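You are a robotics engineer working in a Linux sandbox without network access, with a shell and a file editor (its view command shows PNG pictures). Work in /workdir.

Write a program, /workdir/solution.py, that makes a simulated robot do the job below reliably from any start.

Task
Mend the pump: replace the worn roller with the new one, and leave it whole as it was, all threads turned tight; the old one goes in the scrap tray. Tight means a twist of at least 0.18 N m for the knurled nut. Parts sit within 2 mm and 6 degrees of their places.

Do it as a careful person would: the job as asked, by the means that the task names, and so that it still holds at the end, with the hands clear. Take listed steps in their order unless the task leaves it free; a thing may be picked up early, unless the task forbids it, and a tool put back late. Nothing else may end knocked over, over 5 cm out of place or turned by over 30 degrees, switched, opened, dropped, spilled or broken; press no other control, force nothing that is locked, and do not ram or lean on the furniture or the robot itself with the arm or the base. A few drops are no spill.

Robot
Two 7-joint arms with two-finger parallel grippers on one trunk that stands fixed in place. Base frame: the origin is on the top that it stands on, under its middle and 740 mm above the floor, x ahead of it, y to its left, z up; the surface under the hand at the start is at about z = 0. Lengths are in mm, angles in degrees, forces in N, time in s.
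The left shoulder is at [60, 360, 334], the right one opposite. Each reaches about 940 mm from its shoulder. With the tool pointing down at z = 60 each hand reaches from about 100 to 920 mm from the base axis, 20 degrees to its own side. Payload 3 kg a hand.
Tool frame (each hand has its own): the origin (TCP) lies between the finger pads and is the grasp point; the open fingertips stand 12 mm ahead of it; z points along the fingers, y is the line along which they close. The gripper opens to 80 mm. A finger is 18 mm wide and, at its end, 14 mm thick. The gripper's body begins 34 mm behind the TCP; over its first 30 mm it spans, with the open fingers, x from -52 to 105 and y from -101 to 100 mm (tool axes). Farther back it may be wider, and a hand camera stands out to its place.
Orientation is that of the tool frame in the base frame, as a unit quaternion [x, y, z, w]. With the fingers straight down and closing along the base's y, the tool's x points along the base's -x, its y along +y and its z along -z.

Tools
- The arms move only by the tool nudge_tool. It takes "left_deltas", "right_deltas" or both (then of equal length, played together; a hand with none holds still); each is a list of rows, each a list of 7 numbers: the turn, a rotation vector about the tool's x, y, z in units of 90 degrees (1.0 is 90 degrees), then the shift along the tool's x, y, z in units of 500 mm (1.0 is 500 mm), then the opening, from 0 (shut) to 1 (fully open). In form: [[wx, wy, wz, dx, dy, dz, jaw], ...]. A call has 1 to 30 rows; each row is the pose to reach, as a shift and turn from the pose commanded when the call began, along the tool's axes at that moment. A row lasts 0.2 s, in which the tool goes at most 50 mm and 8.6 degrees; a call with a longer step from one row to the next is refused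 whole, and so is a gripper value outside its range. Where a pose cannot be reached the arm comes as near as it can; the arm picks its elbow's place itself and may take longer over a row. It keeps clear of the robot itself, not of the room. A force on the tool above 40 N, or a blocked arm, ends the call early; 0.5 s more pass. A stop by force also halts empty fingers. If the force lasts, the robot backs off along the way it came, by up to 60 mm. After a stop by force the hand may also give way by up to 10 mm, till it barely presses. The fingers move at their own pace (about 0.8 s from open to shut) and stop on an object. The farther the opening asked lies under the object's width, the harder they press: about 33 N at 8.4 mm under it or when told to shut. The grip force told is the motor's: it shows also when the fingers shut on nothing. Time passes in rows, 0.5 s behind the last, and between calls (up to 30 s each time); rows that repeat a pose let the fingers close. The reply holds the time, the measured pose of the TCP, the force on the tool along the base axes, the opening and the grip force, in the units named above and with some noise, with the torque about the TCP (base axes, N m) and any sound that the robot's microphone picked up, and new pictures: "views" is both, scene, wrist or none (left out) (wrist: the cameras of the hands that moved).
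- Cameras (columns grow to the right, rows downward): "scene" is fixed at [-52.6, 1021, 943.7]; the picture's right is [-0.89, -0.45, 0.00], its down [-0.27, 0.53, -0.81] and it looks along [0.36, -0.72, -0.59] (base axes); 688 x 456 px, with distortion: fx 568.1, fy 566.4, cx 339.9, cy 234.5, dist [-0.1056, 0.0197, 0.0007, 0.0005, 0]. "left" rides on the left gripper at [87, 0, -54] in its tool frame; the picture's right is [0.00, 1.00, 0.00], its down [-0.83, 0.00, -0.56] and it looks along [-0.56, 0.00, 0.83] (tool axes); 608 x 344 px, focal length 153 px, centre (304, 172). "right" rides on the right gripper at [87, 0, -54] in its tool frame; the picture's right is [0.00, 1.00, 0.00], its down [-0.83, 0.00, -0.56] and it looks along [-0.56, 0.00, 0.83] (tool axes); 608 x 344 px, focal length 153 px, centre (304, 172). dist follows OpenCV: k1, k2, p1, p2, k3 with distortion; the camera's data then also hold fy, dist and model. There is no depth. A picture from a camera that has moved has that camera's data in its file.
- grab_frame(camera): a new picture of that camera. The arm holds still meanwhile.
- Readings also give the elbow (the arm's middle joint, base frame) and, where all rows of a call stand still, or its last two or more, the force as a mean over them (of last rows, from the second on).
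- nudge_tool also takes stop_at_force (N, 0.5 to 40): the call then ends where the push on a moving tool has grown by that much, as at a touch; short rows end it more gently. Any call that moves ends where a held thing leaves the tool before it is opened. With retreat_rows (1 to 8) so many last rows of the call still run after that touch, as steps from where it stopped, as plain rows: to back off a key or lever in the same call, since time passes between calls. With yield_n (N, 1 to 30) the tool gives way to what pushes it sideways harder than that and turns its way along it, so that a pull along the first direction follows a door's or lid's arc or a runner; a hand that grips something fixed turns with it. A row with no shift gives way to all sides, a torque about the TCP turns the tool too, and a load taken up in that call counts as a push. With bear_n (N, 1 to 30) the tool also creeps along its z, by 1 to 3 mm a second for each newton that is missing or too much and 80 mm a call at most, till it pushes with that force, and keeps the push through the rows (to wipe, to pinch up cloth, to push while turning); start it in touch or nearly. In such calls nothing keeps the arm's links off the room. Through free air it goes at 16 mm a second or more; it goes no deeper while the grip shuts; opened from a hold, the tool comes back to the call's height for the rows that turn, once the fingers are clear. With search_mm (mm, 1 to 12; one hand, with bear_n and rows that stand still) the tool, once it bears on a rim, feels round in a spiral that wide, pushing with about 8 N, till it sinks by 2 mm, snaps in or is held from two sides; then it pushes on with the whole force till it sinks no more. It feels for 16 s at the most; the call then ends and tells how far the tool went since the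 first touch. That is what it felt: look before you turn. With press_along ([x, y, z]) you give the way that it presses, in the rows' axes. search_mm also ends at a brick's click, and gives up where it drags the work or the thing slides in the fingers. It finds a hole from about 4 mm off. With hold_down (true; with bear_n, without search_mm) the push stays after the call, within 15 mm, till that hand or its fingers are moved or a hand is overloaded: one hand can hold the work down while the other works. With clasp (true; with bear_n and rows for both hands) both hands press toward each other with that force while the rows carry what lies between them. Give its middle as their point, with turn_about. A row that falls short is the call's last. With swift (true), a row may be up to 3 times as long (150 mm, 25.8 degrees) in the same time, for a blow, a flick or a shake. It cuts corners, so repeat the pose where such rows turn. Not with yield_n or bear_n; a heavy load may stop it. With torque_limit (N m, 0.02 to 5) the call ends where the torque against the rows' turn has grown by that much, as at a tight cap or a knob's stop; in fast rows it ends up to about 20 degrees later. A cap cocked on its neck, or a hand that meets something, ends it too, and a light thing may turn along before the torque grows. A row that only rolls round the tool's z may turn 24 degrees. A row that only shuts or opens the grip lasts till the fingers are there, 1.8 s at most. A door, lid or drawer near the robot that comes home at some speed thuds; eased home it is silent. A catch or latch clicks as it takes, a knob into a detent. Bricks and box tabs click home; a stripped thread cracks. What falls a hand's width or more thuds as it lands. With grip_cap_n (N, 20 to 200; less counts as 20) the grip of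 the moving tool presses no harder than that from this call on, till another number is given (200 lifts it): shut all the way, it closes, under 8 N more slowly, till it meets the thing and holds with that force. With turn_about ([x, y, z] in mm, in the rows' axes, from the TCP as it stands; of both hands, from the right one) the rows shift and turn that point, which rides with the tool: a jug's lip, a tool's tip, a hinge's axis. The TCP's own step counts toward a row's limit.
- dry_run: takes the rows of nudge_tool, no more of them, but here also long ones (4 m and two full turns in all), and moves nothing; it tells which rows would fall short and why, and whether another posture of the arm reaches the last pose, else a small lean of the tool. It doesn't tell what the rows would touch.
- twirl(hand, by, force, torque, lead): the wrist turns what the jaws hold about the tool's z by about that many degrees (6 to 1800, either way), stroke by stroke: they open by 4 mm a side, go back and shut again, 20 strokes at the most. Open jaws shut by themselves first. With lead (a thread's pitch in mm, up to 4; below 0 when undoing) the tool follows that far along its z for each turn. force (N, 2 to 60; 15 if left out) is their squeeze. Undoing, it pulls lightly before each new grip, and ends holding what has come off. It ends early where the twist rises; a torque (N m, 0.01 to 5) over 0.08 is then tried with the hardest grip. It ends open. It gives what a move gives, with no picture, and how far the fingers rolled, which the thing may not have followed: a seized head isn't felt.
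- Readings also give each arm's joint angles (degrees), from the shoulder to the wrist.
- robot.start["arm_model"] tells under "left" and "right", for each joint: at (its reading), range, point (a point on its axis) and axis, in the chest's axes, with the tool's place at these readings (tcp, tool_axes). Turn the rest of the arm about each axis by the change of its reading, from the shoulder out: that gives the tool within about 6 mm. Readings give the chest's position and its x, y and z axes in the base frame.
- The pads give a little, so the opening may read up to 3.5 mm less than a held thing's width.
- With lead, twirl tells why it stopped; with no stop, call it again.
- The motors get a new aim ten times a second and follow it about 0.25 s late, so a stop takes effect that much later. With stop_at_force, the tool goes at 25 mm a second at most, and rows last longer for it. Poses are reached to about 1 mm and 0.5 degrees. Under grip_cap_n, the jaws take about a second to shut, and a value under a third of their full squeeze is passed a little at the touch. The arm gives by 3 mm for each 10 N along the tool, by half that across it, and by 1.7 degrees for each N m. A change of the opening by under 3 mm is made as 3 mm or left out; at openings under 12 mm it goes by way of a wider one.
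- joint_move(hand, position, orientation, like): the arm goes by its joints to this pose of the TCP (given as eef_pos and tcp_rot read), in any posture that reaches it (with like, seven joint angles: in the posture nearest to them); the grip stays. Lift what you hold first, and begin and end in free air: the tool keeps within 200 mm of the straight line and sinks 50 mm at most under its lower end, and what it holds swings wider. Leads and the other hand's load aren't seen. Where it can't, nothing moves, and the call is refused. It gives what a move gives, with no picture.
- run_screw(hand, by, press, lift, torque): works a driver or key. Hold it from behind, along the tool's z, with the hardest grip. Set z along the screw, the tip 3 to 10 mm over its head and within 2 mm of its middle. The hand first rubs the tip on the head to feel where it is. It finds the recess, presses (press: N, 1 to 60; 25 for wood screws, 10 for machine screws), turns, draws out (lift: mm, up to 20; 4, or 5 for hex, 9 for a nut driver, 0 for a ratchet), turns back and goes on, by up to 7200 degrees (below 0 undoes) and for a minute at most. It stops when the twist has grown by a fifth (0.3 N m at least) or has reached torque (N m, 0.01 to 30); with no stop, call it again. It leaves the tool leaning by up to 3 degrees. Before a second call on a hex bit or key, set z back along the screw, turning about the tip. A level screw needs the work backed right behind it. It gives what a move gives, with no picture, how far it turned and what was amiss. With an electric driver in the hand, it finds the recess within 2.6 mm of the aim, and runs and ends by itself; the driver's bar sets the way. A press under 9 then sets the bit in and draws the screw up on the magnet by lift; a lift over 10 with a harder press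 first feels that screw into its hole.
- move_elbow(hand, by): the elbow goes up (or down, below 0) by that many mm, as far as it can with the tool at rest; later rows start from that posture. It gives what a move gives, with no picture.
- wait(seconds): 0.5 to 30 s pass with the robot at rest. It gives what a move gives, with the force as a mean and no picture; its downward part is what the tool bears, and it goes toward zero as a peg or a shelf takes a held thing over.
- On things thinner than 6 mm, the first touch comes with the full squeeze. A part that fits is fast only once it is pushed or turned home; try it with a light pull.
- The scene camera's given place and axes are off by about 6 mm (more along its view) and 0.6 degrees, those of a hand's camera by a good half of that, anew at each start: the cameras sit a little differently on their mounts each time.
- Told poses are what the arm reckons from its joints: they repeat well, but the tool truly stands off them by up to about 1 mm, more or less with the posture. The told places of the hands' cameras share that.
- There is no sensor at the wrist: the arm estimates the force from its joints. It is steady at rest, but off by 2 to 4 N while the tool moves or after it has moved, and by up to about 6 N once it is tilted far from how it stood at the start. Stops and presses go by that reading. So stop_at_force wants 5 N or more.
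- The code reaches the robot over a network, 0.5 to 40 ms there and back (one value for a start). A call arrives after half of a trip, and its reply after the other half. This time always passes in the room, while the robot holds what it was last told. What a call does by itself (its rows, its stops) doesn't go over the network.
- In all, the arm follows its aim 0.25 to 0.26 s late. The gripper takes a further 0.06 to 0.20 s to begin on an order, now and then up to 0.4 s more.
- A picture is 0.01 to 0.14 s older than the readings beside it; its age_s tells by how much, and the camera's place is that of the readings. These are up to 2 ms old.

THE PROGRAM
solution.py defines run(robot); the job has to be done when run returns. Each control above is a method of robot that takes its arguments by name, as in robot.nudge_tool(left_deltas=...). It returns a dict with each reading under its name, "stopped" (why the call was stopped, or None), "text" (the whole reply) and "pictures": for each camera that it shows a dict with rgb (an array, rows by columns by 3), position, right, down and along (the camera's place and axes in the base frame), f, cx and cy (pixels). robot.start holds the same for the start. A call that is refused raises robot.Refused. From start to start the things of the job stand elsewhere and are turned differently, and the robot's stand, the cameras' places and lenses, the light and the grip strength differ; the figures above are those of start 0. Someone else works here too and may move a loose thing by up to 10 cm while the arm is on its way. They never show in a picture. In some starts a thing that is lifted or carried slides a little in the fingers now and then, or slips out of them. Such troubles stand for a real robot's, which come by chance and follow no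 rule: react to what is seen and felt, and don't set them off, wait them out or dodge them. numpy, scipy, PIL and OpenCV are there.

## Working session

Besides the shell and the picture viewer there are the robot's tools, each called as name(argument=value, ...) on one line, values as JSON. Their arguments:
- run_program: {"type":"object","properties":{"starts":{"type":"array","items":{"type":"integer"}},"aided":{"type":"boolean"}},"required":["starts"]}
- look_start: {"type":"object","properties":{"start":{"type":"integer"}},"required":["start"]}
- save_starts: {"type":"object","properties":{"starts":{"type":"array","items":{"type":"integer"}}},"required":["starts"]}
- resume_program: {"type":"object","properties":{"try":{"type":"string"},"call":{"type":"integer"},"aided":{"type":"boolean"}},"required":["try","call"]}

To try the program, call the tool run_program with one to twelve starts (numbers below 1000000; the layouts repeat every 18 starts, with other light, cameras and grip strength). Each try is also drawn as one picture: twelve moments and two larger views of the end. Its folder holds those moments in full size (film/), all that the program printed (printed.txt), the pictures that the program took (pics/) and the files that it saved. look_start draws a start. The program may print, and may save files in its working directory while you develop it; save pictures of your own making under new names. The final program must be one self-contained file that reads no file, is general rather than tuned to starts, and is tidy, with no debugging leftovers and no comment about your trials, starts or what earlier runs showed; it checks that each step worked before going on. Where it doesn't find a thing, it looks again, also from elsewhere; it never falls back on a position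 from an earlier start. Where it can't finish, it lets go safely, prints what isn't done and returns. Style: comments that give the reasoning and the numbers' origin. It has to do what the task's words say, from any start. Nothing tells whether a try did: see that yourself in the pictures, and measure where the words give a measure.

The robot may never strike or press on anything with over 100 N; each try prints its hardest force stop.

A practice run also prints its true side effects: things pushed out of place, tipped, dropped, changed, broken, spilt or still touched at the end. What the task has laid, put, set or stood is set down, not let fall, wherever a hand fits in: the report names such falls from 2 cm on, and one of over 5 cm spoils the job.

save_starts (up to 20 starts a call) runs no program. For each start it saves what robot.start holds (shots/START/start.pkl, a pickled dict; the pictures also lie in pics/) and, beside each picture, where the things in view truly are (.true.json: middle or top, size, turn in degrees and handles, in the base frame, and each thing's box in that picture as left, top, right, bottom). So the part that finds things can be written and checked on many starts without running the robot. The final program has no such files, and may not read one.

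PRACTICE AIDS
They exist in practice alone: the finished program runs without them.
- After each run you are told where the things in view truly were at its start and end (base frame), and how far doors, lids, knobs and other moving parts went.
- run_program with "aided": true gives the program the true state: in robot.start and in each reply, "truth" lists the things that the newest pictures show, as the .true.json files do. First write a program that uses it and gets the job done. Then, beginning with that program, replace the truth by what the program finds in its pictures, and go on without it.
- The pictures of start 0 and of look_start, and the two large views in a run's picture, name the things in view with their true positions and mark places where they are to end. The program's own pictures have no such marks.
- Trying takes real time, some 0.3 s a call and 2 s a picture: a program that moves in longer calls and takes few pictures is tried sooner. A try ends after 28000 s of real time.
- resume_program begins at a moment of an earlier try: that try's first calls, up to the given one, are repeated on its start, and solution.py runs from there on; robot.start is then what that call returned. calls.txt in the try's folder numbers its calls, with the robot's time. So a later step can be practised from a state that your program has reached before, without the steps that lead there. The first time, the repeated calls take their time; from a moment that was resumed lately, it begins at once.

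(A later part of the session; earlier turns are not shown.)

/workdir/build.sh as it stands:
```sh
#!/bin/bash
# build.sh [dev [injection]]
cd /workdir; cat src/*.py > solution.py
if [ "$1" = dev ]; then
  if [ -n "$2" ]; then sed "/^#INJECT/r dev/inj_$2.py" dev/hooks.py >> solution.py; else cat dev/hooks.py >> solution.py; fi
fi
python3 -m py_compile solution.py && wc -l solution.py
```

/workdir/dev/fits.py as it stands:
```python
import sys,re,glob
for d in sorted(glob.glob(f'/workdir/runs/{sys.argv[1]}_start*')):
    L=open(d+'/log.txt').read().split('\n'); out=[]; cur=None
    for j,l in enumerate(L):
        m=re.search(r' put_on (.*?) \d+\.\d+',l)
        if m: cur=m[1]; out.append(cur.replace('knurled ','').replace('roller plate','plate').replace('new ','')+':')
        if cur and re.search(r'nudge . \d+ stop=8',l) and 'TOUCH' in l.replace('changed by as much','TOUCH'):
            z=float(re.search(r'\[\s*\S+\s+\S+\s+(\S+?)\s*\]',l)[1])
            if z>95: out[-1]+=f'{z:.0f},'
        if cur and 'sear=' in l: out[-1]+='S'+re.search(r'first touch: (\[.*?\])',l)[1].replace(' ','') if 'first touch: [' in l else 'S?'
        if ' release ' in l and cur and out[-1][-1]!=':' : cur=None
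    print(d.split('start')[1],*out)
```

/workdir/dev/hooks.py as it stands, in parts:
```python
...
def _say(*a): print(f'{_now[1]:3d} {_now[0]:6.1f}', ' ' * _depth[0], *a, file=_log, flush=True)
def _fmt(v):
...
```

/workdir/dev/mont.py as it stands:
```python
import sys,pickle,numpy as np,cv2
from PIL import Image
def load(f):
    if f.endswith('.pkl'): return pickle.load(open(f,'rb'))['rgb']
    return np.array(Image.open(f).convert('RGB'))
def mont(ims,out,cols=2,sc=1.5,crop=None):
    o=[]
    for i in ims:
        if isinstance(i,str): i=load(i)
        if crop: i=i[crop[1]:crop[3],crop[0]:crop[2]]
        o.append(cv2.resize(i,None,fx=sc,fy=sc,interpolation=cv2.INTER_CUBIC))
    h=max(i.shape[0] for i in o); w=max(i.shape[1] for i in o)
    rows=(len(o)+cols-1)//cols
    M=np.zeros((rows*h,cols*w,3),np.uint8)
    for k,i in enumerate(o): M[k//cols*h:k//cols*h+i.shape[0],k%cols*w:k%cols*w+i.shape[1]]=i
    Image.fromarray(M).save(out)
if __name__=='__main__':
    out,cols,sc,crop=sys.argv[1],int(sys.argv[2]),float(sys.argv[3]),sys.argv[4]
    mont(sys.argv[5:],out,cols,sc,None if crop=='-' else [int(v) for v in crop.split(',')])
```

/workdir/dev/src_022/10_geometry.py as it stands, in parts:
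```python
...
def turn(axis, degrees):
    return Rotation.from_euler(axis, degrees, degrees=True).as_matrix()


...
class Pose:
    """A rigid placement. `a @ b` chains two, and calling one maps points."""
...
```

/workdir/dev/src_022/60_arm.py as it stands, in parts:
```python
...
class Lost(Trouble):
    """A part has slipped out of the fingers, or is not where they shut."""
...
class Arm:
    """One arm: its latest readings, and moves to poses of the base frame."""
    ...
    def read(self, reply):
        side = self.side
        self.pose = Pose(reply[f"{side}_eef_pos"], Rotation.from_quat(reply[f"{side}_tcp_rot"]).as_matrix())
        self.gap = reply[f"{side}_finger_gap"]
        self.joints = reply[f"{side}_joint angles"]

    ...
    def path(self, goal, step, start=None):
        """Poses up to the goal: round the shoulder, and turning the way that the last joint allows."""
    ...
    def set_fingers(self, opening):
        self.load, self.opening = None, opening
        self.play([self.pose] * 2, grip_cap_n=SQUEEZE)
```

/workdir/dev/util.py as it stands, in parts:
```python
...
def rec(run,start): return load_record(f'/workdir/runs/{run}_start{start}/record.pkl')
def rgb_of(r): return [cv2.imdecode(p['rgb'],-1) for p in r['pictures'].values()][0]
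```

run_program(starts=[108,109,110,111,112,113,114,115,116,117,118,119], aided=false)

```text
start 108: the program ran to its end; ended at 983 s after 632 calls; force stops 0; side effects: none; picture: runs/022_start108/film.png
truly, at the start (base frame, mm): media pump middle [278.0, 132.0, 65.0], turned -38.0 degrees; roller middle [301.0, 129.0, 89.0], turned -38.0 degrees; roller middle [269.0, 155.0, 89.0], turned -38.0 degrees; roller middle [348.0, -120.0, 13.0], turned -138.0 degrees; roller plate middle [274.0, 128.0, 116.0], turned -38.0 degrees; bearing bridge middle [278.0, 132.0, 121.0], turned -38.0 degrees; knurled nut middle [226.0, 173.0, 126.0], turned -38.0 degrees; knurled nut middle [329.0, 92.0, 126.0], turned -38.0 degrees; worn roller middle [263.0, 113.0, 89.0], turned -38.0 degrees; scrap tray top [224.0, -209.0, 4.0], turned -9.0 degrees; leaflet middle [610.0, -41.0, 133.0], turned -109.0 degrees
truly, at the end (base frame, mm): media pump middle [277.0, 132.0, 65.0], turned -38.0 degrees; roller middle [301.0, 128.0, 89.0], turned -38.0 degrees; roller middle [268.0, 154.0, 89.0], turned -38.0 degrees; roller middle [263.0, 113.0, 89.0], turned -160.0 degrees; roller plate middle [273.0, 128.0, 116.0], turned -38.0 degrees; bearing bridge middle [277.0, 132.0, 121.0], turned -38.0 degrees; knurled nut middle [225.0, 172.0, 126.0], turned 91.0 degrees; knurled nut middle [329.0, 91.0, 126.0], turned 124.0 degrees; worn roller middle [225.0, -206.0, 17.0], turned -30.0 degrees; scrap tray top [224.0, -209.0, 4.0], turned -9.0 degrees

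start 109: the program ran to its end; ended at 948 s after 609 calls; force stops 0; side effects: none; picture: runs/022_start109/film.png
truly, at the start (base frame, mm): media pump middle [274.0, 240.0, 65.0], turned -72.0 degrees; roller middle [292.0, 224.0, 89.0], turned -72.0 degrees; roller middle [279.0, 264.0, 89.0], turned -72.0 degrees; roller plate middle [268.0, 239.0, 116.0], turned -72.0 degrees; bearing bridge middle [274.0, 240.0, 121.0], turned -72.0 degrees; knurled nut middle [254.0, 303.0, 126.0], turned -72.0 degrees; knurled nut middle [294.0, 178.0, 126.0], turned -72.0 degrees; worn roller middle [251.0, 233.0, 89.0], turned -72.0 degrees; scrap tray top [366.0, -33.0, 4.0], turned -6.0 degrees; leaflet middle [557.0, 266.0, 133.0], turned -77.0 degrees; scrap tray middle [366.0, -33.0, 15.0], turned -6.0 degrees
truly, at the end (base frame, mm): media pump middle [274.0, 240.0, 65.0], turned -72.0 degrees; roller middle [251.0, 232.0, 89.0], turned 98.0 degrees; roller plate middle [268.0, 238.0, 116.0], turned -72.0 degrees; bearing bridge middle [274.0, 240.0, 121.0], turned -72.0 degrees; knurled nut middle [254.0, 303.0, 126.0], turned 73.0 degrees; knurled nut middle [294.0, 177.0, 126.0], turned 65.0 degrees; worn roller middle [366.0, -35.0, 17.0], turned -179.0 degrees; scrap tray top [366.0, -33.0, 4.0], turned -6.0 degrees

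start 110: the program ran to its end; ended at 1025 s after 667 calls; force stops 0; side effects: none; picture: runs/022_start110/film.png
truly, at the start (base frame, mm): media pump middle [220.0, 139.0, 65.0], turned -47.0 degrees; roller middle [243.0, 132.0, 89.0], turned -47.0 degrees; roller middle [215.0, 163.0, 89.0], turned -47.0 degrees; roller middle [336.0, -83.0, 13.0], turned -139.0 degrees; roller plate middle [216.0, 135.0, 116.0], turned -47.0 degrees; bearing bridge middle [220.0, 139.0, 121.0], turned -47.0 degrees; knurled nut middle [176.0, 188.0, 126.0], turned -47.0 degrees; knurled nut middle [265.0, 91.0, 126.0], turned -47.0 degrees; worn roller middle [203.0, 123.0, 89.0], turned -47.0 degrees; scrap tray top [206.0, -158.0, 4.0], turned -60.0 degrees; leaflet middle [508.0, 152.0, 133.0], turned -78.0 degrees
truly, at the end (base frame, mm): media pump middle [220.0, 139.0, 65.0], turned -47.0 degrees; roller middle [203.0, 123.0, 89.0], turned 173.0 degrees; roller plate middle [216.0, 135.0, 116.0], turned -47.0 degrees; bearing bridge middle [220.0, 140.0, 121.0], turned -48.0 degrees; knurled nut middle [176.0, 188.0, 126.0], turned 81.0 degrees; knurled nut middle [265.0, 90.0, 126.0], turned 87.0 degrees; worn roller middle [208.0, -156.0, 17.0], turned 136.0 degrees; scrap tray top [206.0, -159.0, 4.0], turned -60.0 degrees

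start 111: the program ran to its end; ended at 1025 s after 650 calls; force stops 0; side effects: none; picture: runs/022_start111/film.png
truly, at the start (base frame, mm): media pump middle [298.0, 104.0, 65.0], turned -87.0 degrees; roller middle [261.0, -236.0, 13.0], turned 52.0 degrees; roller plate middle [292.0, 103.0, 116.0], turned -87.0 degrees; bearing bridge middle [298.0, 104.0, 121.0], turned -87.0 degrees; knurled nut middle [295.0, 170.0, 126.0], turned -87.0 degrees; knurled nut middle [301.0, 38.0, 126.0], turned -87.0 degrees; worn roller middle [274.0, 103.0, 89.0], turned -87.0 degrees; scrap tray top [355.0, -183.0, 4.0], turned -80.0 degrees; leaflet middle [624.0, -57.0, 133.0], turned -83.0 degrees
truly, at the end (base frame, mm): media pump middle [298.0, 104.0, 65.0], turned -87.0 degrees; roller middle [311.0, 84.0, 89.0], turned -87.0 degrees; roller middle [309.0, 125.0, 89.0], turned -87.0 degrees; roller middle [274.0, 102.0, 89.0], turned 12.0 degrees; bearing bridge middle [298.0, 104.0, 121.0], turned -87.0 degrees; knurled nut middle [295.0, 170.0, 126.0], turned 150.0 degrees; worn roller middle [354.0, -183.0, 17.0], turned 93.0 degrees; scrap tray top [355.0, -183.0, 4.0], turned -80.0 degrees

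start 112: the program ran to its end; ended at 945 s after 593 calls; force stops 0; side effects: none; picture: runs/022_start112/film.png
truly, at the start (base frame, mm): media pump middle [340.0, 327.0, 65.0], turned -58.0 degrees; roller middle [361.0, 316.0, 89.0], turned -58.0 degrees; roller middle [339.0, 351.0, 89.0], turned -58.0 degrees; roller middle [348.0, -77.0, 13.0], turned -86.0 degrees; roller plate middle [335.0, 324.0, 116.0], turned -58.0 degrees; bearing bridge middle [340.0, 327.0, 121.0], turned -58.0 degrees; knurled nut middle [305.0, 383.0, 126.0], turned -58.0 degrees; knurled nut middle [375.0, 271.0, 126.0], turned -58.0 degrees; worn roller middle [320.0, 314.0, 89.0], turned -58.0 degrees; scrap tray top [149.0, -32.0, 4.0], turned 91.0 degrees; leaflet middle [602.0, 127.0, 133.0], turned -94.0 degrees
truly, at the end (base frame, mm): media pump middle [340.0, 327.0, 65.0], turned -58.0 degrees; roller middle [361.0, 316.0, 89.0], turned -58.0 degrees; roller middle [339.0, 351.0, 89.0], turned -58.0 degrees; roller middle [320.0, 314.0, 89.0], turned -127.0 degrees; roller plate middle [335.0, 324.0, 116.0], turned -58.0 degrees; bearing bridge middle [341.0, 327.0, 121.0], turned -58.0 degrees; knurled nut middle [305.0, 383.0, 126.0], turned 71.0 degrees; knurled nut middle [375.0, 271.0, 126.0], turned 66.0 degrees; worn roller middle [158.0, -32.0, 17.0], turned 88.0 degrees; scrap tray top [149.0, -32.0, 4.0], turned 91.0 degrees

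start 113: the program ran to its end; ended at 978 s after 634 calls; force stops 0; side effects: none; picture: runs/022_start113/film.png
truly, at the start (base frame, mm): media pump middle [379.0, 148.0, 65.0], turned -76.0 degrees; roller middle [396.0, 131.0, 89.0], turned -76.0 degrees; roller middle [385.0, 171.0, 89.0], turned -76.0 degrees; roller middle [381.0, -20.0, 13.0], turned 64.0 degrees; roller plate middle [373.0, 146.0, 116.0], turned -76.0 degrees; bearing bridge middle [379.0, 148.0, 121.0], turned -76.0 degrees; knurled nut middle [363.0, 212.0, 126.0], turned -76.0 degrees; knurled nut middle [395.0, 84.0, 126.0], turned -76.0 degrees; worn roller middle [356.0, 142.0, 89.0], turned -76.0 degrees; scrap tray top [260.0, -197.0, 4.0], turned -145.0 degrees; leaflet middle [636.0, -9.0, 133.0], turned -92.0 degrees
truly, at the end (base frame, mm): media pump middle [379.0, 148.0, 65.0], turned -76.0 degrees; roller middle [396.0, 131.0, 89.0], turned -75.0 degrees; roller middle [385.0, 171.0, 89.0], turned -76.0 degrees; roller middle [356.0, 142.0, 89.0], turned 171.0 degrees; roller plate middle [373.0, 146.0, 116.0], turned -76.0 degrees; bearing bridge middle [378.0, 148.0, 121.0], turned -75.0 degrees; knurled nut middle [362.0, 212.0, 126.0], turned 54.0 degrees; knurled nut middle [395.0, 84.0, 126.0], turned 87.0 degrees; worn roller middle [259.0, -195.0, 17.0], turned 20.0 degrees; scrap tray top [260.0, -197.0, 4.0], turned -145.0 degrees

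start 114: the program ran to its end; ended at 967 s after 635 calls; force stops 0; side effects: none; picture: runs/022_start114/film.png
truly, at the start (base frame, mm): media pump middle [283.0, 170.0, 65.0], turned -32.0 degrees; roller middle [307.0, 169.0, 89.0], turned -32.0 degrees; roller middle [272.0, 191.0, 89.0], turned -32.0 degrees; roller middle [265.0, 6.0, 13.0], turned 132.0 degrees; roller plate middle [280.0, 165.0, 116.0], turned -32.0 degrees; bearing bridge middle [283.0, 170.0, 121.0], turned -32.0 degrees; knurled nut middle [227.0, 205.0, 126.0], turned -32.0 degrees; knurled nut middle [339.0, 135.0, 126.0], turned -32.0 degrees; scrap tray top [325.0, -133.0, 4.0], turned 173.0 degrees; leaflet middle [565.0, 182.0, 133.0], turned -102.0 degrees; scrap tray middle [325.0, -133.0, 15.0], turned 173.0 degrees
truly, at the end (base frame, mm): media pump middle [283.0, 169.0, 65.0], turned -32.0 degrees; roller middle [307.0, 169.0, 89.0], turned -32.0 degrees; roller middle [272.0, 191.0, 89.0], turned -32.0 degrees; roller middle [270.0, 149.0, 89.0], turned 100.0 degrees; roller plate middle [279.0, 164.0, 116.0], turned -33.0 degrees; bearing bridge middle [282.0, 169.0, 121.0], turned -33.0 degrees; knurled nut middle [227.0, 205.0, 126.0], turned -46.0 degrees; knurled nut middle [339.0, 134.0, 126.0], turned 103.0 degrees; worn roller middle [324.0, -135.0, 17.0], turned -4.0 degrees; scrap tray top [325.0, -133.0, 4.0], turned 173.0 degrees

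start 115: the program ran to its end; ended at 922 s after 586 calls; force stops 0; side effects: none; picture: runs/022_start115/film.png
truly, at the start (base frame, mm): media pump middle [209.0, 55.0, 65.0], turned -94.0 degrees; roller middle [439.0, 191.0, 13.0], turned 145.0 degrees; roller plate middle [203.0, 55.0, 116.0], turned -94.0 degrees; bearing bridge middle [209.0, 55.0, 121.0], turned -94.0 degrees; knurled nut middle [213.0, 121.0, 126.0], turned -94.0 degrees; knurled nut middle [205.0, -11.0, 126.0], turned -94.0 degrees; worn roller middle [185.0, 56.0, 89.0], turned -94.0 degrees; scrap tray top [379.0, -40.0, 4.0], turned -34.0 degrees; leaflet middle [610.0, 147.0, 133.0], turned -90.0 degrees; scrap tray middle [379.0, -40.0, 15.0], turned -34.0 degrees
truly, at the end (base frame, mm): media pump middle [209.0, 55.0, 65.0], turned -94.0 degrees; roller middle [185.0, 56.0, 89.0], turned -37.0 degrees; roller plate middle [203.0, 55.0, 116.0], turned -93.0 degrees; bearing bridge middle [209.0, 55.0, 121.0], turned -94.0 degrees; knurled nut middle [213.0, 121.0, 126.0], turned 38.0 degrees; knurled nut middle [204.0, -11.0, 126.0], turned 34.0 degrees; worn roller middle [377.0, -41.0, 17.0], turned 119.0 degrees; scrap tray top [379.0, -40.0, 4.0], turned -34.0 degrees

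start 116: the program ran to its end; ended at 895 s after 574 calls; force stops 0; side effects: none; picture: runs/022_start116/film.png
truly, at the start (base frame, mm): media pump middle [357.0, 19.0, 65.0], turned -76.0 degrees; roller middle [373.0, 2.0, 89.0], turned -76.0 degrees; roller middle [215.0, -4.0, 13.0], turned 109.0 degrees; roller plate middle [351.0, 18.0, 116.0], turned -76.0 degrees; bearing bridge middle [357.0, 19.0, 121.0], turned -76.0 degrees; knurled nut middle [341.0, 83.0, 126.0], turned -76.0 degrees; knurled nut middle [372.0, -45.0, 126.0], turned -76.0 degrees; worn roller middle [333.0, 14.0, 89.0], turned -76.0 degrees; scrap tray top [350.0, -240.0, 4.0], turned -90.0 degrees; leaflet middle [605.0, -32.0, 133.0], turned -92.0 degrees; scrap tray middle [350.0, -240.0, 15.0], turned -90.0 degrees
truly, at the end (base frame, mm): media pump middle [356.0, 19.0, 65.0], turned -77.0 degrees; roller middle [373.0, 2.0, 89.0], turned -77.0 degrees; roller middle [363.0, 42.0, 89.0], turned -77.0 degrees; roller middle [333.0, 14.0, 89.0], turned -55.0 degrees; roller plate middle [351.0, 18.0, 116.0], turned -77.0 degrees; bearing bridge middle [356.0, 19.0, 121.0], turned -77.0 degrees; knurled nut middle [341.0, 83.0, 126.0], turned 65.0 degrees; knurled nut middle [372.0, -45.0, 126.0], turned 59.0 degrees; worn roller middle [351.0, -239.0, 17.0], turned -80.0 degrees; scrap tray top [350.0, -240.0, 4.0], turned -90.0 degrees

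start 117: the program ran to its end; ended at 874 s after 570 calls; force stops 0; side effects: none; picture: runs/022_start117/film.png
truly, at the start (base frame, mm): media pump middle [157.0, -69.0, 65.0], turned -105.0 degrees; roller middle [403.0, 99.0, 13.0], turned 162.0 degrees; roller plate middle [151.0, -68.0, 116.0], turned -105.0 degrees; bearing bridge middle [157.0, -69.0, 121.0], turned -105.0 degrees; knurled nut middle [175.0, -6.0, 126.0], turned -105.0 degrees; knurled nut middle [140.0, -133.0, 126.0], turned -105.0 degrees; worn roller middle [134.0, -63.0, 89.0], turned -105.0 degrees; scrap tray top [393.0, 2.0, 4.0], turned 154.0 degrees; leaflet middle [603.0, 130.0, 133.0], turned -89.0 degrees; scrap tray middle [393.0, 2.0, 15.0], turned 154.0 degrees
truly, at the end (base frame, mm): media pump middle [157.0, -69.0, 65.0], turned -106.0 degrees; roller middle [163.0, -92.0, 89.0], turned -105.0 degrees; roller middle [174.0, -52.0, 89.0], turned -106.0 degrees; roller middle [134.0, -62.0, 89.0], turned 51.0 degrees; roller plate middle [152.0, -67.0, 116.0], turned -106.0 degrees; bearing bridge middle [157.0, -69.0, 121.0], turned -105.0 degrees; knurled nut middle [175.0, -5.0, 126.0], turned 38.0 degrees; knurled nut middle [139.0, -133.0, 126.0], turned 32.0 degrees; worn roller middle [393.0, 4.0, 17.0], turned -1.0 degrees; scrap tray top [393.0, 2.0, 4.0], turned 154.0 degrees

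start 118: the program ran to its end; ended at 921 s after 597 calls; force stops 0; side effects: none; picture: runs/022_start118/film.png
truly, at the start (base frame, mm): media pump middle [336.0, 194.0, 65.0], turned -88.0 degrees; roller middle [349.0, 173.0, 89.0], turned -88.0 degrees; roller middle [348.0, 215.0, 89.0], turned -88.0 degrees; roller middle [184.0, 199.0, 13.0], turned 45.0 degrees; roller plate middle [330.0, 193.0, 116.0], turned -88.0 degrees; bearing bridge middle [336.0, 194.0, 121.0], turned -88.0 degrees; knurled nut middle [335.0, 259.0, 126.0], turned -88.0 degrees; knurled nut middle [338.0, 128.0, 126.0], turned -88.0 degrees; worn roller middle [312.0, 193.0, 89.0], turned -88.0 degrees; scrap tray top [400.0, -40.0, 4.0], turned -90.0 degrees; leaflet middle [587.0, 185.0, 133.0], turned -86.0 degrees; scrap tray middle [400.0, -40.0, 15.0], turned -90.0 degrees
truly, at the end (base frame, mm): media pump middle [336.0, 193.0, 65.0], turned -88.0 degrees; roller middle [312.0, 193.0, 89.0], turned 158.0 degrees; roller plate middle [331.0, 193.0, 116.0], turned -88.0 degrees; bearing bridge middle [337.0, 194.0, 121.0], turned -88.0 degrees; knurled nut middle [334.0, 259.0, 126.0], turned 42.0 degrees; knurled nut middle [338.0, 128.0, 126.0], turned 52.0 degrees; worn roller middle [399.0, -40.0, 17.0], turned 118.0 degrees; scrap tray top [400.0, -40.0, 4.0], turned -90.0 degrees

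start 119: the program ran to its end; ended at 991 s after 635 calls; force stops 0; side effects: none; picture: runs/022_start119/film.png
truly, at the start (base frame, mm): media pump middle [255.0, 75.0, 65.0], turned -115.0 degrees; roller middle [257.0, 51.0, 89.0], turned -115.0 degrees; roller middle [275.0, 89.0, 89.0], turned -115.0 degrees; roller middle [253.0, -124.0, 13.0], turned -140.0 degrees; roller plate middle [250.0, 78.0, 116.0], turned -115.0 degrees; bearing bridge middle [255.0, 75.0, 121.0], turned -115.0 degrees; knurled nut middle [283.0, 135.0, 126.0], turned -115.0 degrees; knurled nut middle [227.0, 16.0, 126.0], turned -115.0 degrees; worn roller middle [233.0, 86.0, 89.0], turned -115.0 degrees; scrap tray top [400.0, -190.0, 4.0], turned -90.0 degrees; leaflet middle [567.0, 120.0, 133.0], turned -70.0 degrees; scrap tray middle [400.0, -190.0, 15.0], turned -90.0 degrees
truly, at the end (base frame, mm): media pump middle [256.0, 75.0, 65.0], turned -115.0 degrees; roller middle [257.0, 51.0, 89.0], turned -115.0 degrees; roller middle [275.0, 89.0, 89.0], turned -115.0 degrees; roller middle [234.0, 85.0, 89.0], turned -31.0 degrees; roller plate middle [250.0, 78.0, 116.0], turned -116.0 degrees; bearing bridge middle [256.0, 75.0, 121.0], turned -115.0 degrees; knurled nut middle [284.0, 135.0, 126.0], turned 12.0 degrees; knurled nut middle [227.0, 15.0, 126.0], turned 16.0 degrees; worn roller middle [398.0, -190.0, 17.0], turned 101.0 degrees; scrap tray top [400.0, -190.0, 4.0], turned -90.0 degrees
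```

```bash
cd /workdir; dev/ev 022 | grep -v "sear=" | cut -c1-200; python3 dev/fits.py 022; cat runs/022_start*/printed.txt | head; grep -c heard runs/022_start*/log.txt | grep -v ":0"; python3 - <<'EOF'
exec(open('/workdir/dev/util.py').read())
import re
R=rec('022',111); log=open('/workdir/runs/022_start111/log.txt').read()
ns=[int(x) for x in re.findall(r'follow pump view(\d+)',log)]
ims=[rgb_of(R[n][2]) for n in (ns[-1],ns[-3])]
end=cv2.imread(sorted(glob.glob('/workdir/runs/022_start111/film/*'))[-1])[...,::-1]
mont(ims+[np.ascontiguousarray(end)],'/tmp/m.png',3,1)
EOF
```

```text
== 108 4a 3p -0.39 0.38 -0.00 5.78 -0.20 5.62 -0.26 
== 109 5a 1p -0.83 0.11 0.06 5.72 -0.22 6.16 -0.02 
== 110 5a 3p -0.65 0.44 0.10 5.99 0.02 5.04 -0.42 
== 111 5a 3p -0.21 -0.02 0.10 6.25 0.10 6.10 0.15 
250 403.9 !! Lost the roller plate slipped out of the fingers
== 112 4a 1p 0.15 0.33 -0.01 6.18 0.02 5.47 -0.38 
== 113 4a 2p -0.39 -0.13 0.19 5.94 -0.16 5.84 -0.10 
== 114 5a 1p 0.17 0.06 -0.10 6.03 -0.09 6.00 -0.22 
114 182.0 !! Lost the knurled nut 1 slipped out of the fingers
== 115 4a 1p 0.10 -0.25 0.01 0.17 5.77 -0.11 5.44 -0.22 
216 355.9 !! Lost the bridge slipped out of the fingers
== 116 4a 0p -0.88 0.04 0.04 6.23 0.04 5.75 -0.07 
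== 117 4a 0p -0.38 0.15 0.19 5.93 -0.21 5.82 -0.06 
== 118 5a 1p -0.15 0.03 0.14 6.05 -0.02 5.56 -0.22 
== 119 4a 3p 0.11 0.28 0.04 6.19 -0.01 6.63 0.25 
108 roller:131,131,S[-0.1,-0.7,-29.5] plate:129,124, bridge:131, nut 1:145,145,S[-0.9,-0.8,-4.3] nut 2:141,
109 roller:130,131,S[-0.3,-0.6,-29.9] plate:124, bridge:132, nut 1:141, nut 2:140,
110 roller:118,S[-0.8,-0.3,-15.7] plate:124, bridge:131, nut 1:144,140, nut 2:145,145,S[-0.4,-1.3,-4.8]
111 roller:130,130,S[-0.8,-0.1,-29.4] plate:125, bridge:132, nut 1:141, nut 2:145,140,
112 roller:131,101, plate:124, bridge: nut 1:141, nut 2:146,146,S[-0.7,-1.2,-5.2]
113 roller:130,131,S[0.1,-0.6,-30.0] plate:124, bridge:131, nut 1:144,140, nut 2:140,
114 roller:101, plate:124, bridge:132, nut 1:141, nut 2:141,
115 roller:101, plate:124, bridge:132, nut 1:140, nut 2:140,
116 roller:102, plate:124, bridge:131, nut 1:144,144,S[-0.4,0.7,-4.3] nut 2:145,140,
117 roller:131,130,S[-0.8,0.9,-29.7] plate:124, bridge:132, nut 1:140, nut 2:140,
118 roller: plate:125, bridge:131, nut 1:140, nut 2:141,
119 roller:132,131,S[-0.2,0.1,-29.4] plate:125, bridge:131, nut 1:144,140, nut 2:140,
runs/022_start111/log.txt:1
runs/022_start114/log.txt:1
```

View /tmp/m.png

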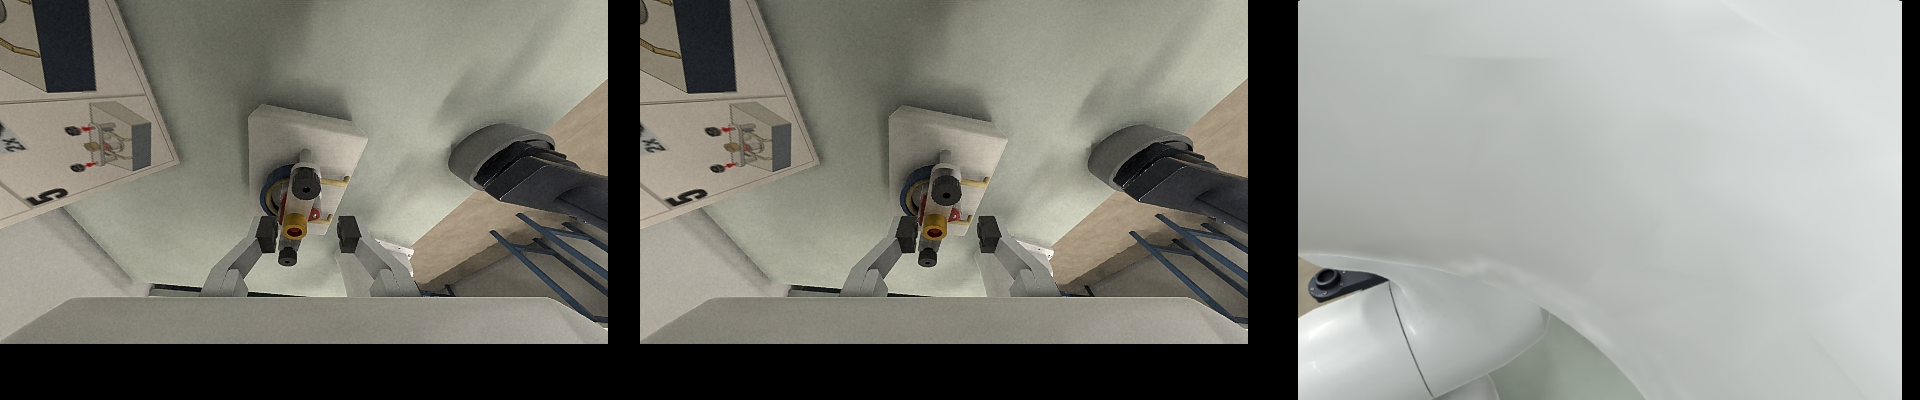

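```bash
cd /workdir && dev/lg 022 111 248 258 150 | grep -v "follow scrap"; echo; dev/lg 022 114 112 122 150| grep -v "follow scrap"; echo; dev/lg 022 115 214 222 150| grep -v "follow scrap"; cat dev/inj_tumble.py; cat dev/drops.py | head -30
```

```text
248 399.0 = measure_hold view248 roller plate grip-point [-0.2 0.1 -0.5] axis [1.4 0.1 -57.3] yaw -149.8 0.72
248 399.0 lay_down roller plate [439.9 -440.2 21.6 y-146.9 t178.6]
249 400.2 . r 2 [439.7 -439.9 180.1] y33.1 t1.1 F [0.3 0.8 0.8] Tz -0.10 g 14.9/36 q [-1 157 -2 -43] 
250 403.9 . r 15 stop=8.0 [439.9 -439.7 96. ] y33.1 t1.1 F [-0.7 0.6 1.2] Tz -0.05 g 0.0/29 q [-1 158 -3 -43] heard: thud | stopped in row 9: the held
250 403.9 !! Lost the roller plate slipped out of the fingers
250 403.9 recover roller plate
251 405.3 . r 2 [439.9 -439.7 95.9] y33.1 t1.1 F [-0.6 0.6 1.3] Tz -0.05 g 32.0/0 q [-1 158 -3 -43] 
252 408.8 . wait r 0 seco=3 [439.9 -439.7 96. ] y33.1 t1.1 F [-0.7 0.6 1.3] Tz -0.05 g 32.0/0 q [-1 158 -3 -43] 
253 410.3 . r 5 [439.2 -439.6 180.3] y33.1 t1.1 F [0.2 -0.1 -0.1] Tz -0.06 g 32.0/0 q [-1 157 -2 -43] 
254 410.3 = search roller plate view254 True [428.9 -461.1 0.0 y56.2 t0.0] 429,-461,0/t0:0.82 419,-458,19/t121:0.71
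254 410.3 put_by roller plate
254 410.3 bring roller plate [298.1 102.7 101.9]
254 410.3 pick_up roller plate [298.1 102.7 101.9]
255 412.1 . r 2 [439.3 -439.6 180.1] y33.1 t1.1 F [0.2 -0.2 -0.1] Tz -0.07 g 40.0/0 q [-1 157 -2 -43] 
255 412.1 approach roller plate [428.9 -461.1 62.0 y-153.8 t180.0]
256 413.2 . r 3 [429.4 -461.3 180.1] y26.2 t0.1 F [-0.2 -0.2 0.4] Tz -0.01 g 40.0/0 q [-3 159 -1 -41] 
257 413.2 = follow roller plate view257 ([428.9 -461.2 0.0 y56.2 t0.0] 0.79)
257 413.2 = search roller plate view257 False [428.9 -461.2 0.0 y56.2 t0.0] 429,-461,0/t0:0.79 417,-462,19/t121:0.51
258 419.1 . r 12 stop=8.0 [428.7 -461.3 61.9] y26.3 t0.0 F [-1.2 0.4 1.4] Tz 0.03 g 40.0/0 q [-2 158 2 -43] 

112 177.3 . r 2 [226.7 205.3 180.3] y-161.5 t0.2 F [-0.3 -0.8 -0.7] Tz -0.28 g 25.0/33 q [30 118 -15 -115] 
113 178.4 . r 3 [212.4 157.4 215. ] y-161.5 t0.3 F [-0.8 0.9 -1.5] Tz -0.27 g 25.0/33 q [33 128 -7 -120] 
114 182.0 . joint r 0 [202.3 -12.3 216.7] y59.1 t0.1 F [-0.7 0. -1.5] Tz -0.06 g 0.0/24 q [65 3 158 1 8] heard: thud | stopped: the held thing left th
114 182.0 !! Lost the knurled nut 1 slipped out of the fingers
114 182.0 recover knurled nut 1
115 183.3 . r 2 [202.4 -12.3 216.6] y59.1 t0.1 F [-0.7 0. -1.4] Tz -0.05 g 41.7/0 q [3 158 1 8] 
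116 186.8 . wait r 0 seco=3 [202.4 -12.3 216.6] y59.1 t0.1 F [-0.7 0. -1.4] Tz -0.06 g 41.7/0 q [3 158 1 8] 
117 186.8 = follow pump view117 ([284.4 174.3 -1.3 y-33.0 t0.3] 0.88)
117 186.8 = search knurled nut 1 view117 True [203.8 -11.3 0.0 y0.0 t0.0] 204,-11,0/t0:0.93 211,-17,7/t54:0.85 213,-16,13/t90:0.60 205,-10,18/t180:0.6
117 186.8 put_by knurled nut 1
117 186.8 bring knurled nut 1 [229.3 209.9 116. ]
117 186.8 pick_up knurled nut 1 [229.3 209.9 116. ]
118 190.1 . r 2 [202.4 -12.3 216.6] y59.1 t0.1 F [-0.7 -0.2 -1.4] Tz -0.06 g 49.7/0 q [3 158 1 8] 
118 190.1 approach knurled nut 1 [203.8 -11.3 57.0 y-30.0 t180.0]
119 192.9 . joint r 0 [203.8 -11. 215.4] y-210.0 t0.2 F [-0.1 0.8 0. ] Tz -0.26 g 49.7/0 q [68 0 158 0 -82] 
120 194.0 . r 3 [203.6 -11.9 178.9] y-209.7 t0.2 F [-1.8 -0.4 0.1] Tz -0.16 g 49.7/0 q [0 160 0 -83] 
121 194.0 = follow pump view121 ([282.8 171.0 -0.1 y-32.2 t0.2] 0.89)
121 194.0 = follow knurled nut 1 view121 ([204.0 -11.9 0.0 y0.0 t0.0] 1.00)
121 194.0 = search knurled nut 1 view121 False [204.0 -11.9 0.0 y0.0 t0.0] 308,-84,0/t0:0.30 307,-70,7/t54:0.27 305,-90,13/t90:0.39 305,-83,18/t180:0.
122 201.8 . r 13 stop=8.0 [203.9 -11.7 57.6] y-210.3 t0.2 F [0.5 0. -1.3] Tz 0.02 g 49.7/0 q [1 159 0 -82] 

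214 353.4 . r 10 stop=8.0 [209.3 54.6 132.4] y-183.3 t0.0 F [0.5 -1.3 1.6] Tz 0.40 g 44.6/0 q [7 149 -1 -106] 
215 354.5 . r 2 [209.3 54.6 132.4] y-183.3 t0.0 F [0.5 -1.6 1.4] Tz 0.37 g 27.5/41 q [7 149 -1 -106] 
215 354.5 = close_on True
216 355.9 . r 5 stop=30 [208.7 54.5 155.5] y-183.2 t0.0 F [0. -0.8 1.3] Tz 0.18 g 0.0/27 q [8 149 0 -106] stopped in row 5: the held thing left the to
216 355.9 !! Lost the bridge slipped out of the fingers
216 355.9 recover bridge
217 357.4 . r 2 [208.8 54.3 155.3] y-183.3 t0.0 F [-0.1 -0.7 1. ] Tz 0.18 g 44.8/0 q [8 149 0 -106] 
218 360.9 . wait r 0 seco=3 [208.8 54.3 155.3] y-183.3 t0.0 F [-0.1 -0.9 1. ] Tz 0.17 g 44.8/0 q [8 149 0 -106] 
219 361.8 . r 2 [208.8 54.5 180.5] y-183.3 t0.0 F [0.4 -0.3 0.2] Tz 0.09 g 44.8/0 q [8 148 1 -107] 
219 361.8 lift_of bridge
219 361.8 approach pump [208.8 54.5 180.5 y-3.3 t180.0]
220 361.8 = follow pump view220 ([208.9 54.7 0.4 y-93.6 t0.3] 0.89)
220 361.8 = lift_of 0.10
220 361.8 put_by bridge
220 361.8 bring bridge [208.8 54.1 109.4]
220 361.8 take_off bridge [208.8 54.1 109.4]
221 362.9 . r 2 [208.7 54.4 180.3] y-183.3 t0.0 F [0.4 -0.4 0.3] Tz 0.10 g 44.8/0 q [8 148 1 -107] 
221 362.9 approach pump [208.8 54.0 131.4 y-3.6 t179.7]
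222 362.9 = follow pump view222 ([208.9 54.9 0.4 y-93.6 t0.4] 0.89)
222 362.9 close_on bridge [208.7 54.0 131.5 y-3.6 t179.6]
_dropped = set(); _bring0 = Job.bring
def _bring(self, part, *a):
    _bring0(self, part, *a)
    if part.name in _dropped: return
    _dropped.add(part.name); arm = self.arm
    rng = np.random.default_rng(int(abs(arm.robot.start['left_eef_pos'][0] * 10)) + len(_dropped))
    spot = self.free_spot(part, arm, self.scene.pump.pose.p, [])
    self.travel(at_height(spot, HOVER))
    pitch = rng.choice([0, 40, 50, 60, 70, -40]); z = rng.uniform(90, 150)
    goal = hand_pose((*spot.p[:2], z), hand_yaw(spot), pitch)
    if arm.strain(goal) > 10 or arm.room(goal, 60, self.scene.obstacles()) < 5: goal = at_height(spot, z)
    arm.move(goal); _say('DROP', part.name, _fmt(goal))
    arm.set_fingers(60)
    raise Lost('dropped on purpose')
Job.bring = _bring
import sys,re,glob
exec(open('/workdir/dev/util.py').read())
run=sys.argv[1]
for d in sorted(glob.glob(f'/workdir/runs/{run}_start*')):
    s=int(d.split('start')[1]); R=rec(run,s); L=open(d+'/log.txt').read().split('\n')
    drops=[(j,l) for j,l in enumerate(L) if ' DROP ' in l or ('!! Lost' in l and 'purpose' not in l)]
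    for j,l in drops:
        i=int(l.split()[0]); m=re.search(r'DROP (.*) \[(\S+) (\S+) (\S+) y\S+ t(\S+)\]',l)
        if not m: print(s,l[:120]); continue
        name=m[1]; key={'bridge':'bearing bridge','new roller':'roller'}.get(name,re.sub(r' \d','',name)); p=np.array([float(m[2]),float(m[3])])
        seen=[]
        for k in range(i+3,min(i+16,len(R))):
            if R[k][0]=='grab_frame':
                c=[t for t in R[k][2].get('truth') or [] if t['name']==key and t['centre'][2]<60]
                if c: t=min(c,key=lambda t:np.linalg.norm(t['centre'][:2]-p)); seen.append((tuple(t['centre']),t['tilt']))
        end=next((l2 for l2 in L[j+1:] if ' DROP ' in l2 or '!! Trouble' in l2 or ' END ' in l2),'')
        picks=sum(' pick_up '+name in l2 for l2 in L[j:L.index(end,j+1)])
        first=seen[0] if seen else None
        print(s,i,name[:13].ljust(13),f'z{float(m[4]):.0f} p{180-float(m[5]):.0f}','rest',first and (f'd{np.linalg.norm(first[0][:2]-p):.0f}',first[1]),'moved on' ,seen and round(np.linalg.norm(np.subtract(seen[-1][0],first[0]))),'picks',picks,'|',re.sub(r'.*!! Trouble','',end)[:60] if '!!' in end else '')
```

```bash
cd /workdir && cat > dev/inj_slip.py <<'EOF'
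_swing0 = Arm.swing; _inj = {}
def _swing(self, goal):
    part = self.load
    if not _inj:
        rng = _inj['rng'] = np.random.default_rng(int(abs(self.robot.start['left_eef_pos'][0] * 10)) + int(np.asarray(self.robot.start['pictures']['left']['rgb'], int).sum() % 9973))
        names = ['knurled nut 1', 'knurled nut 2', 'bridge', 'roller plate', 'worn roller', 'new roller']
        _inj['due'] = {n: int(rng.integers(1, 3 if n.endswith(' roller') is False else 2)) for n in rng.choice(names, 3, replace=False)}
    if part is not None and part.name in _inj['due']:
        _inj['due'][part.name] -= 1
        if _inj['due'][part.name] == 0:
            way = self.path(goal, 30); mid = way[int(_inj['rng'].integers(len(way)))]
            mid = mid @ Pose(R=turn('y', _inj['rng'].uniform(-5, 14)))
            _swing0(self, mid); _say('DROP', part.name, _fmt(mid))
            self.set_fingers(60)
            raise Lost('dropped on purpose')
    return _swing0(self, goal)
Arm.swing = _swing
EOF
./build.sh dev slip
```

```text
1831 solution.py
```

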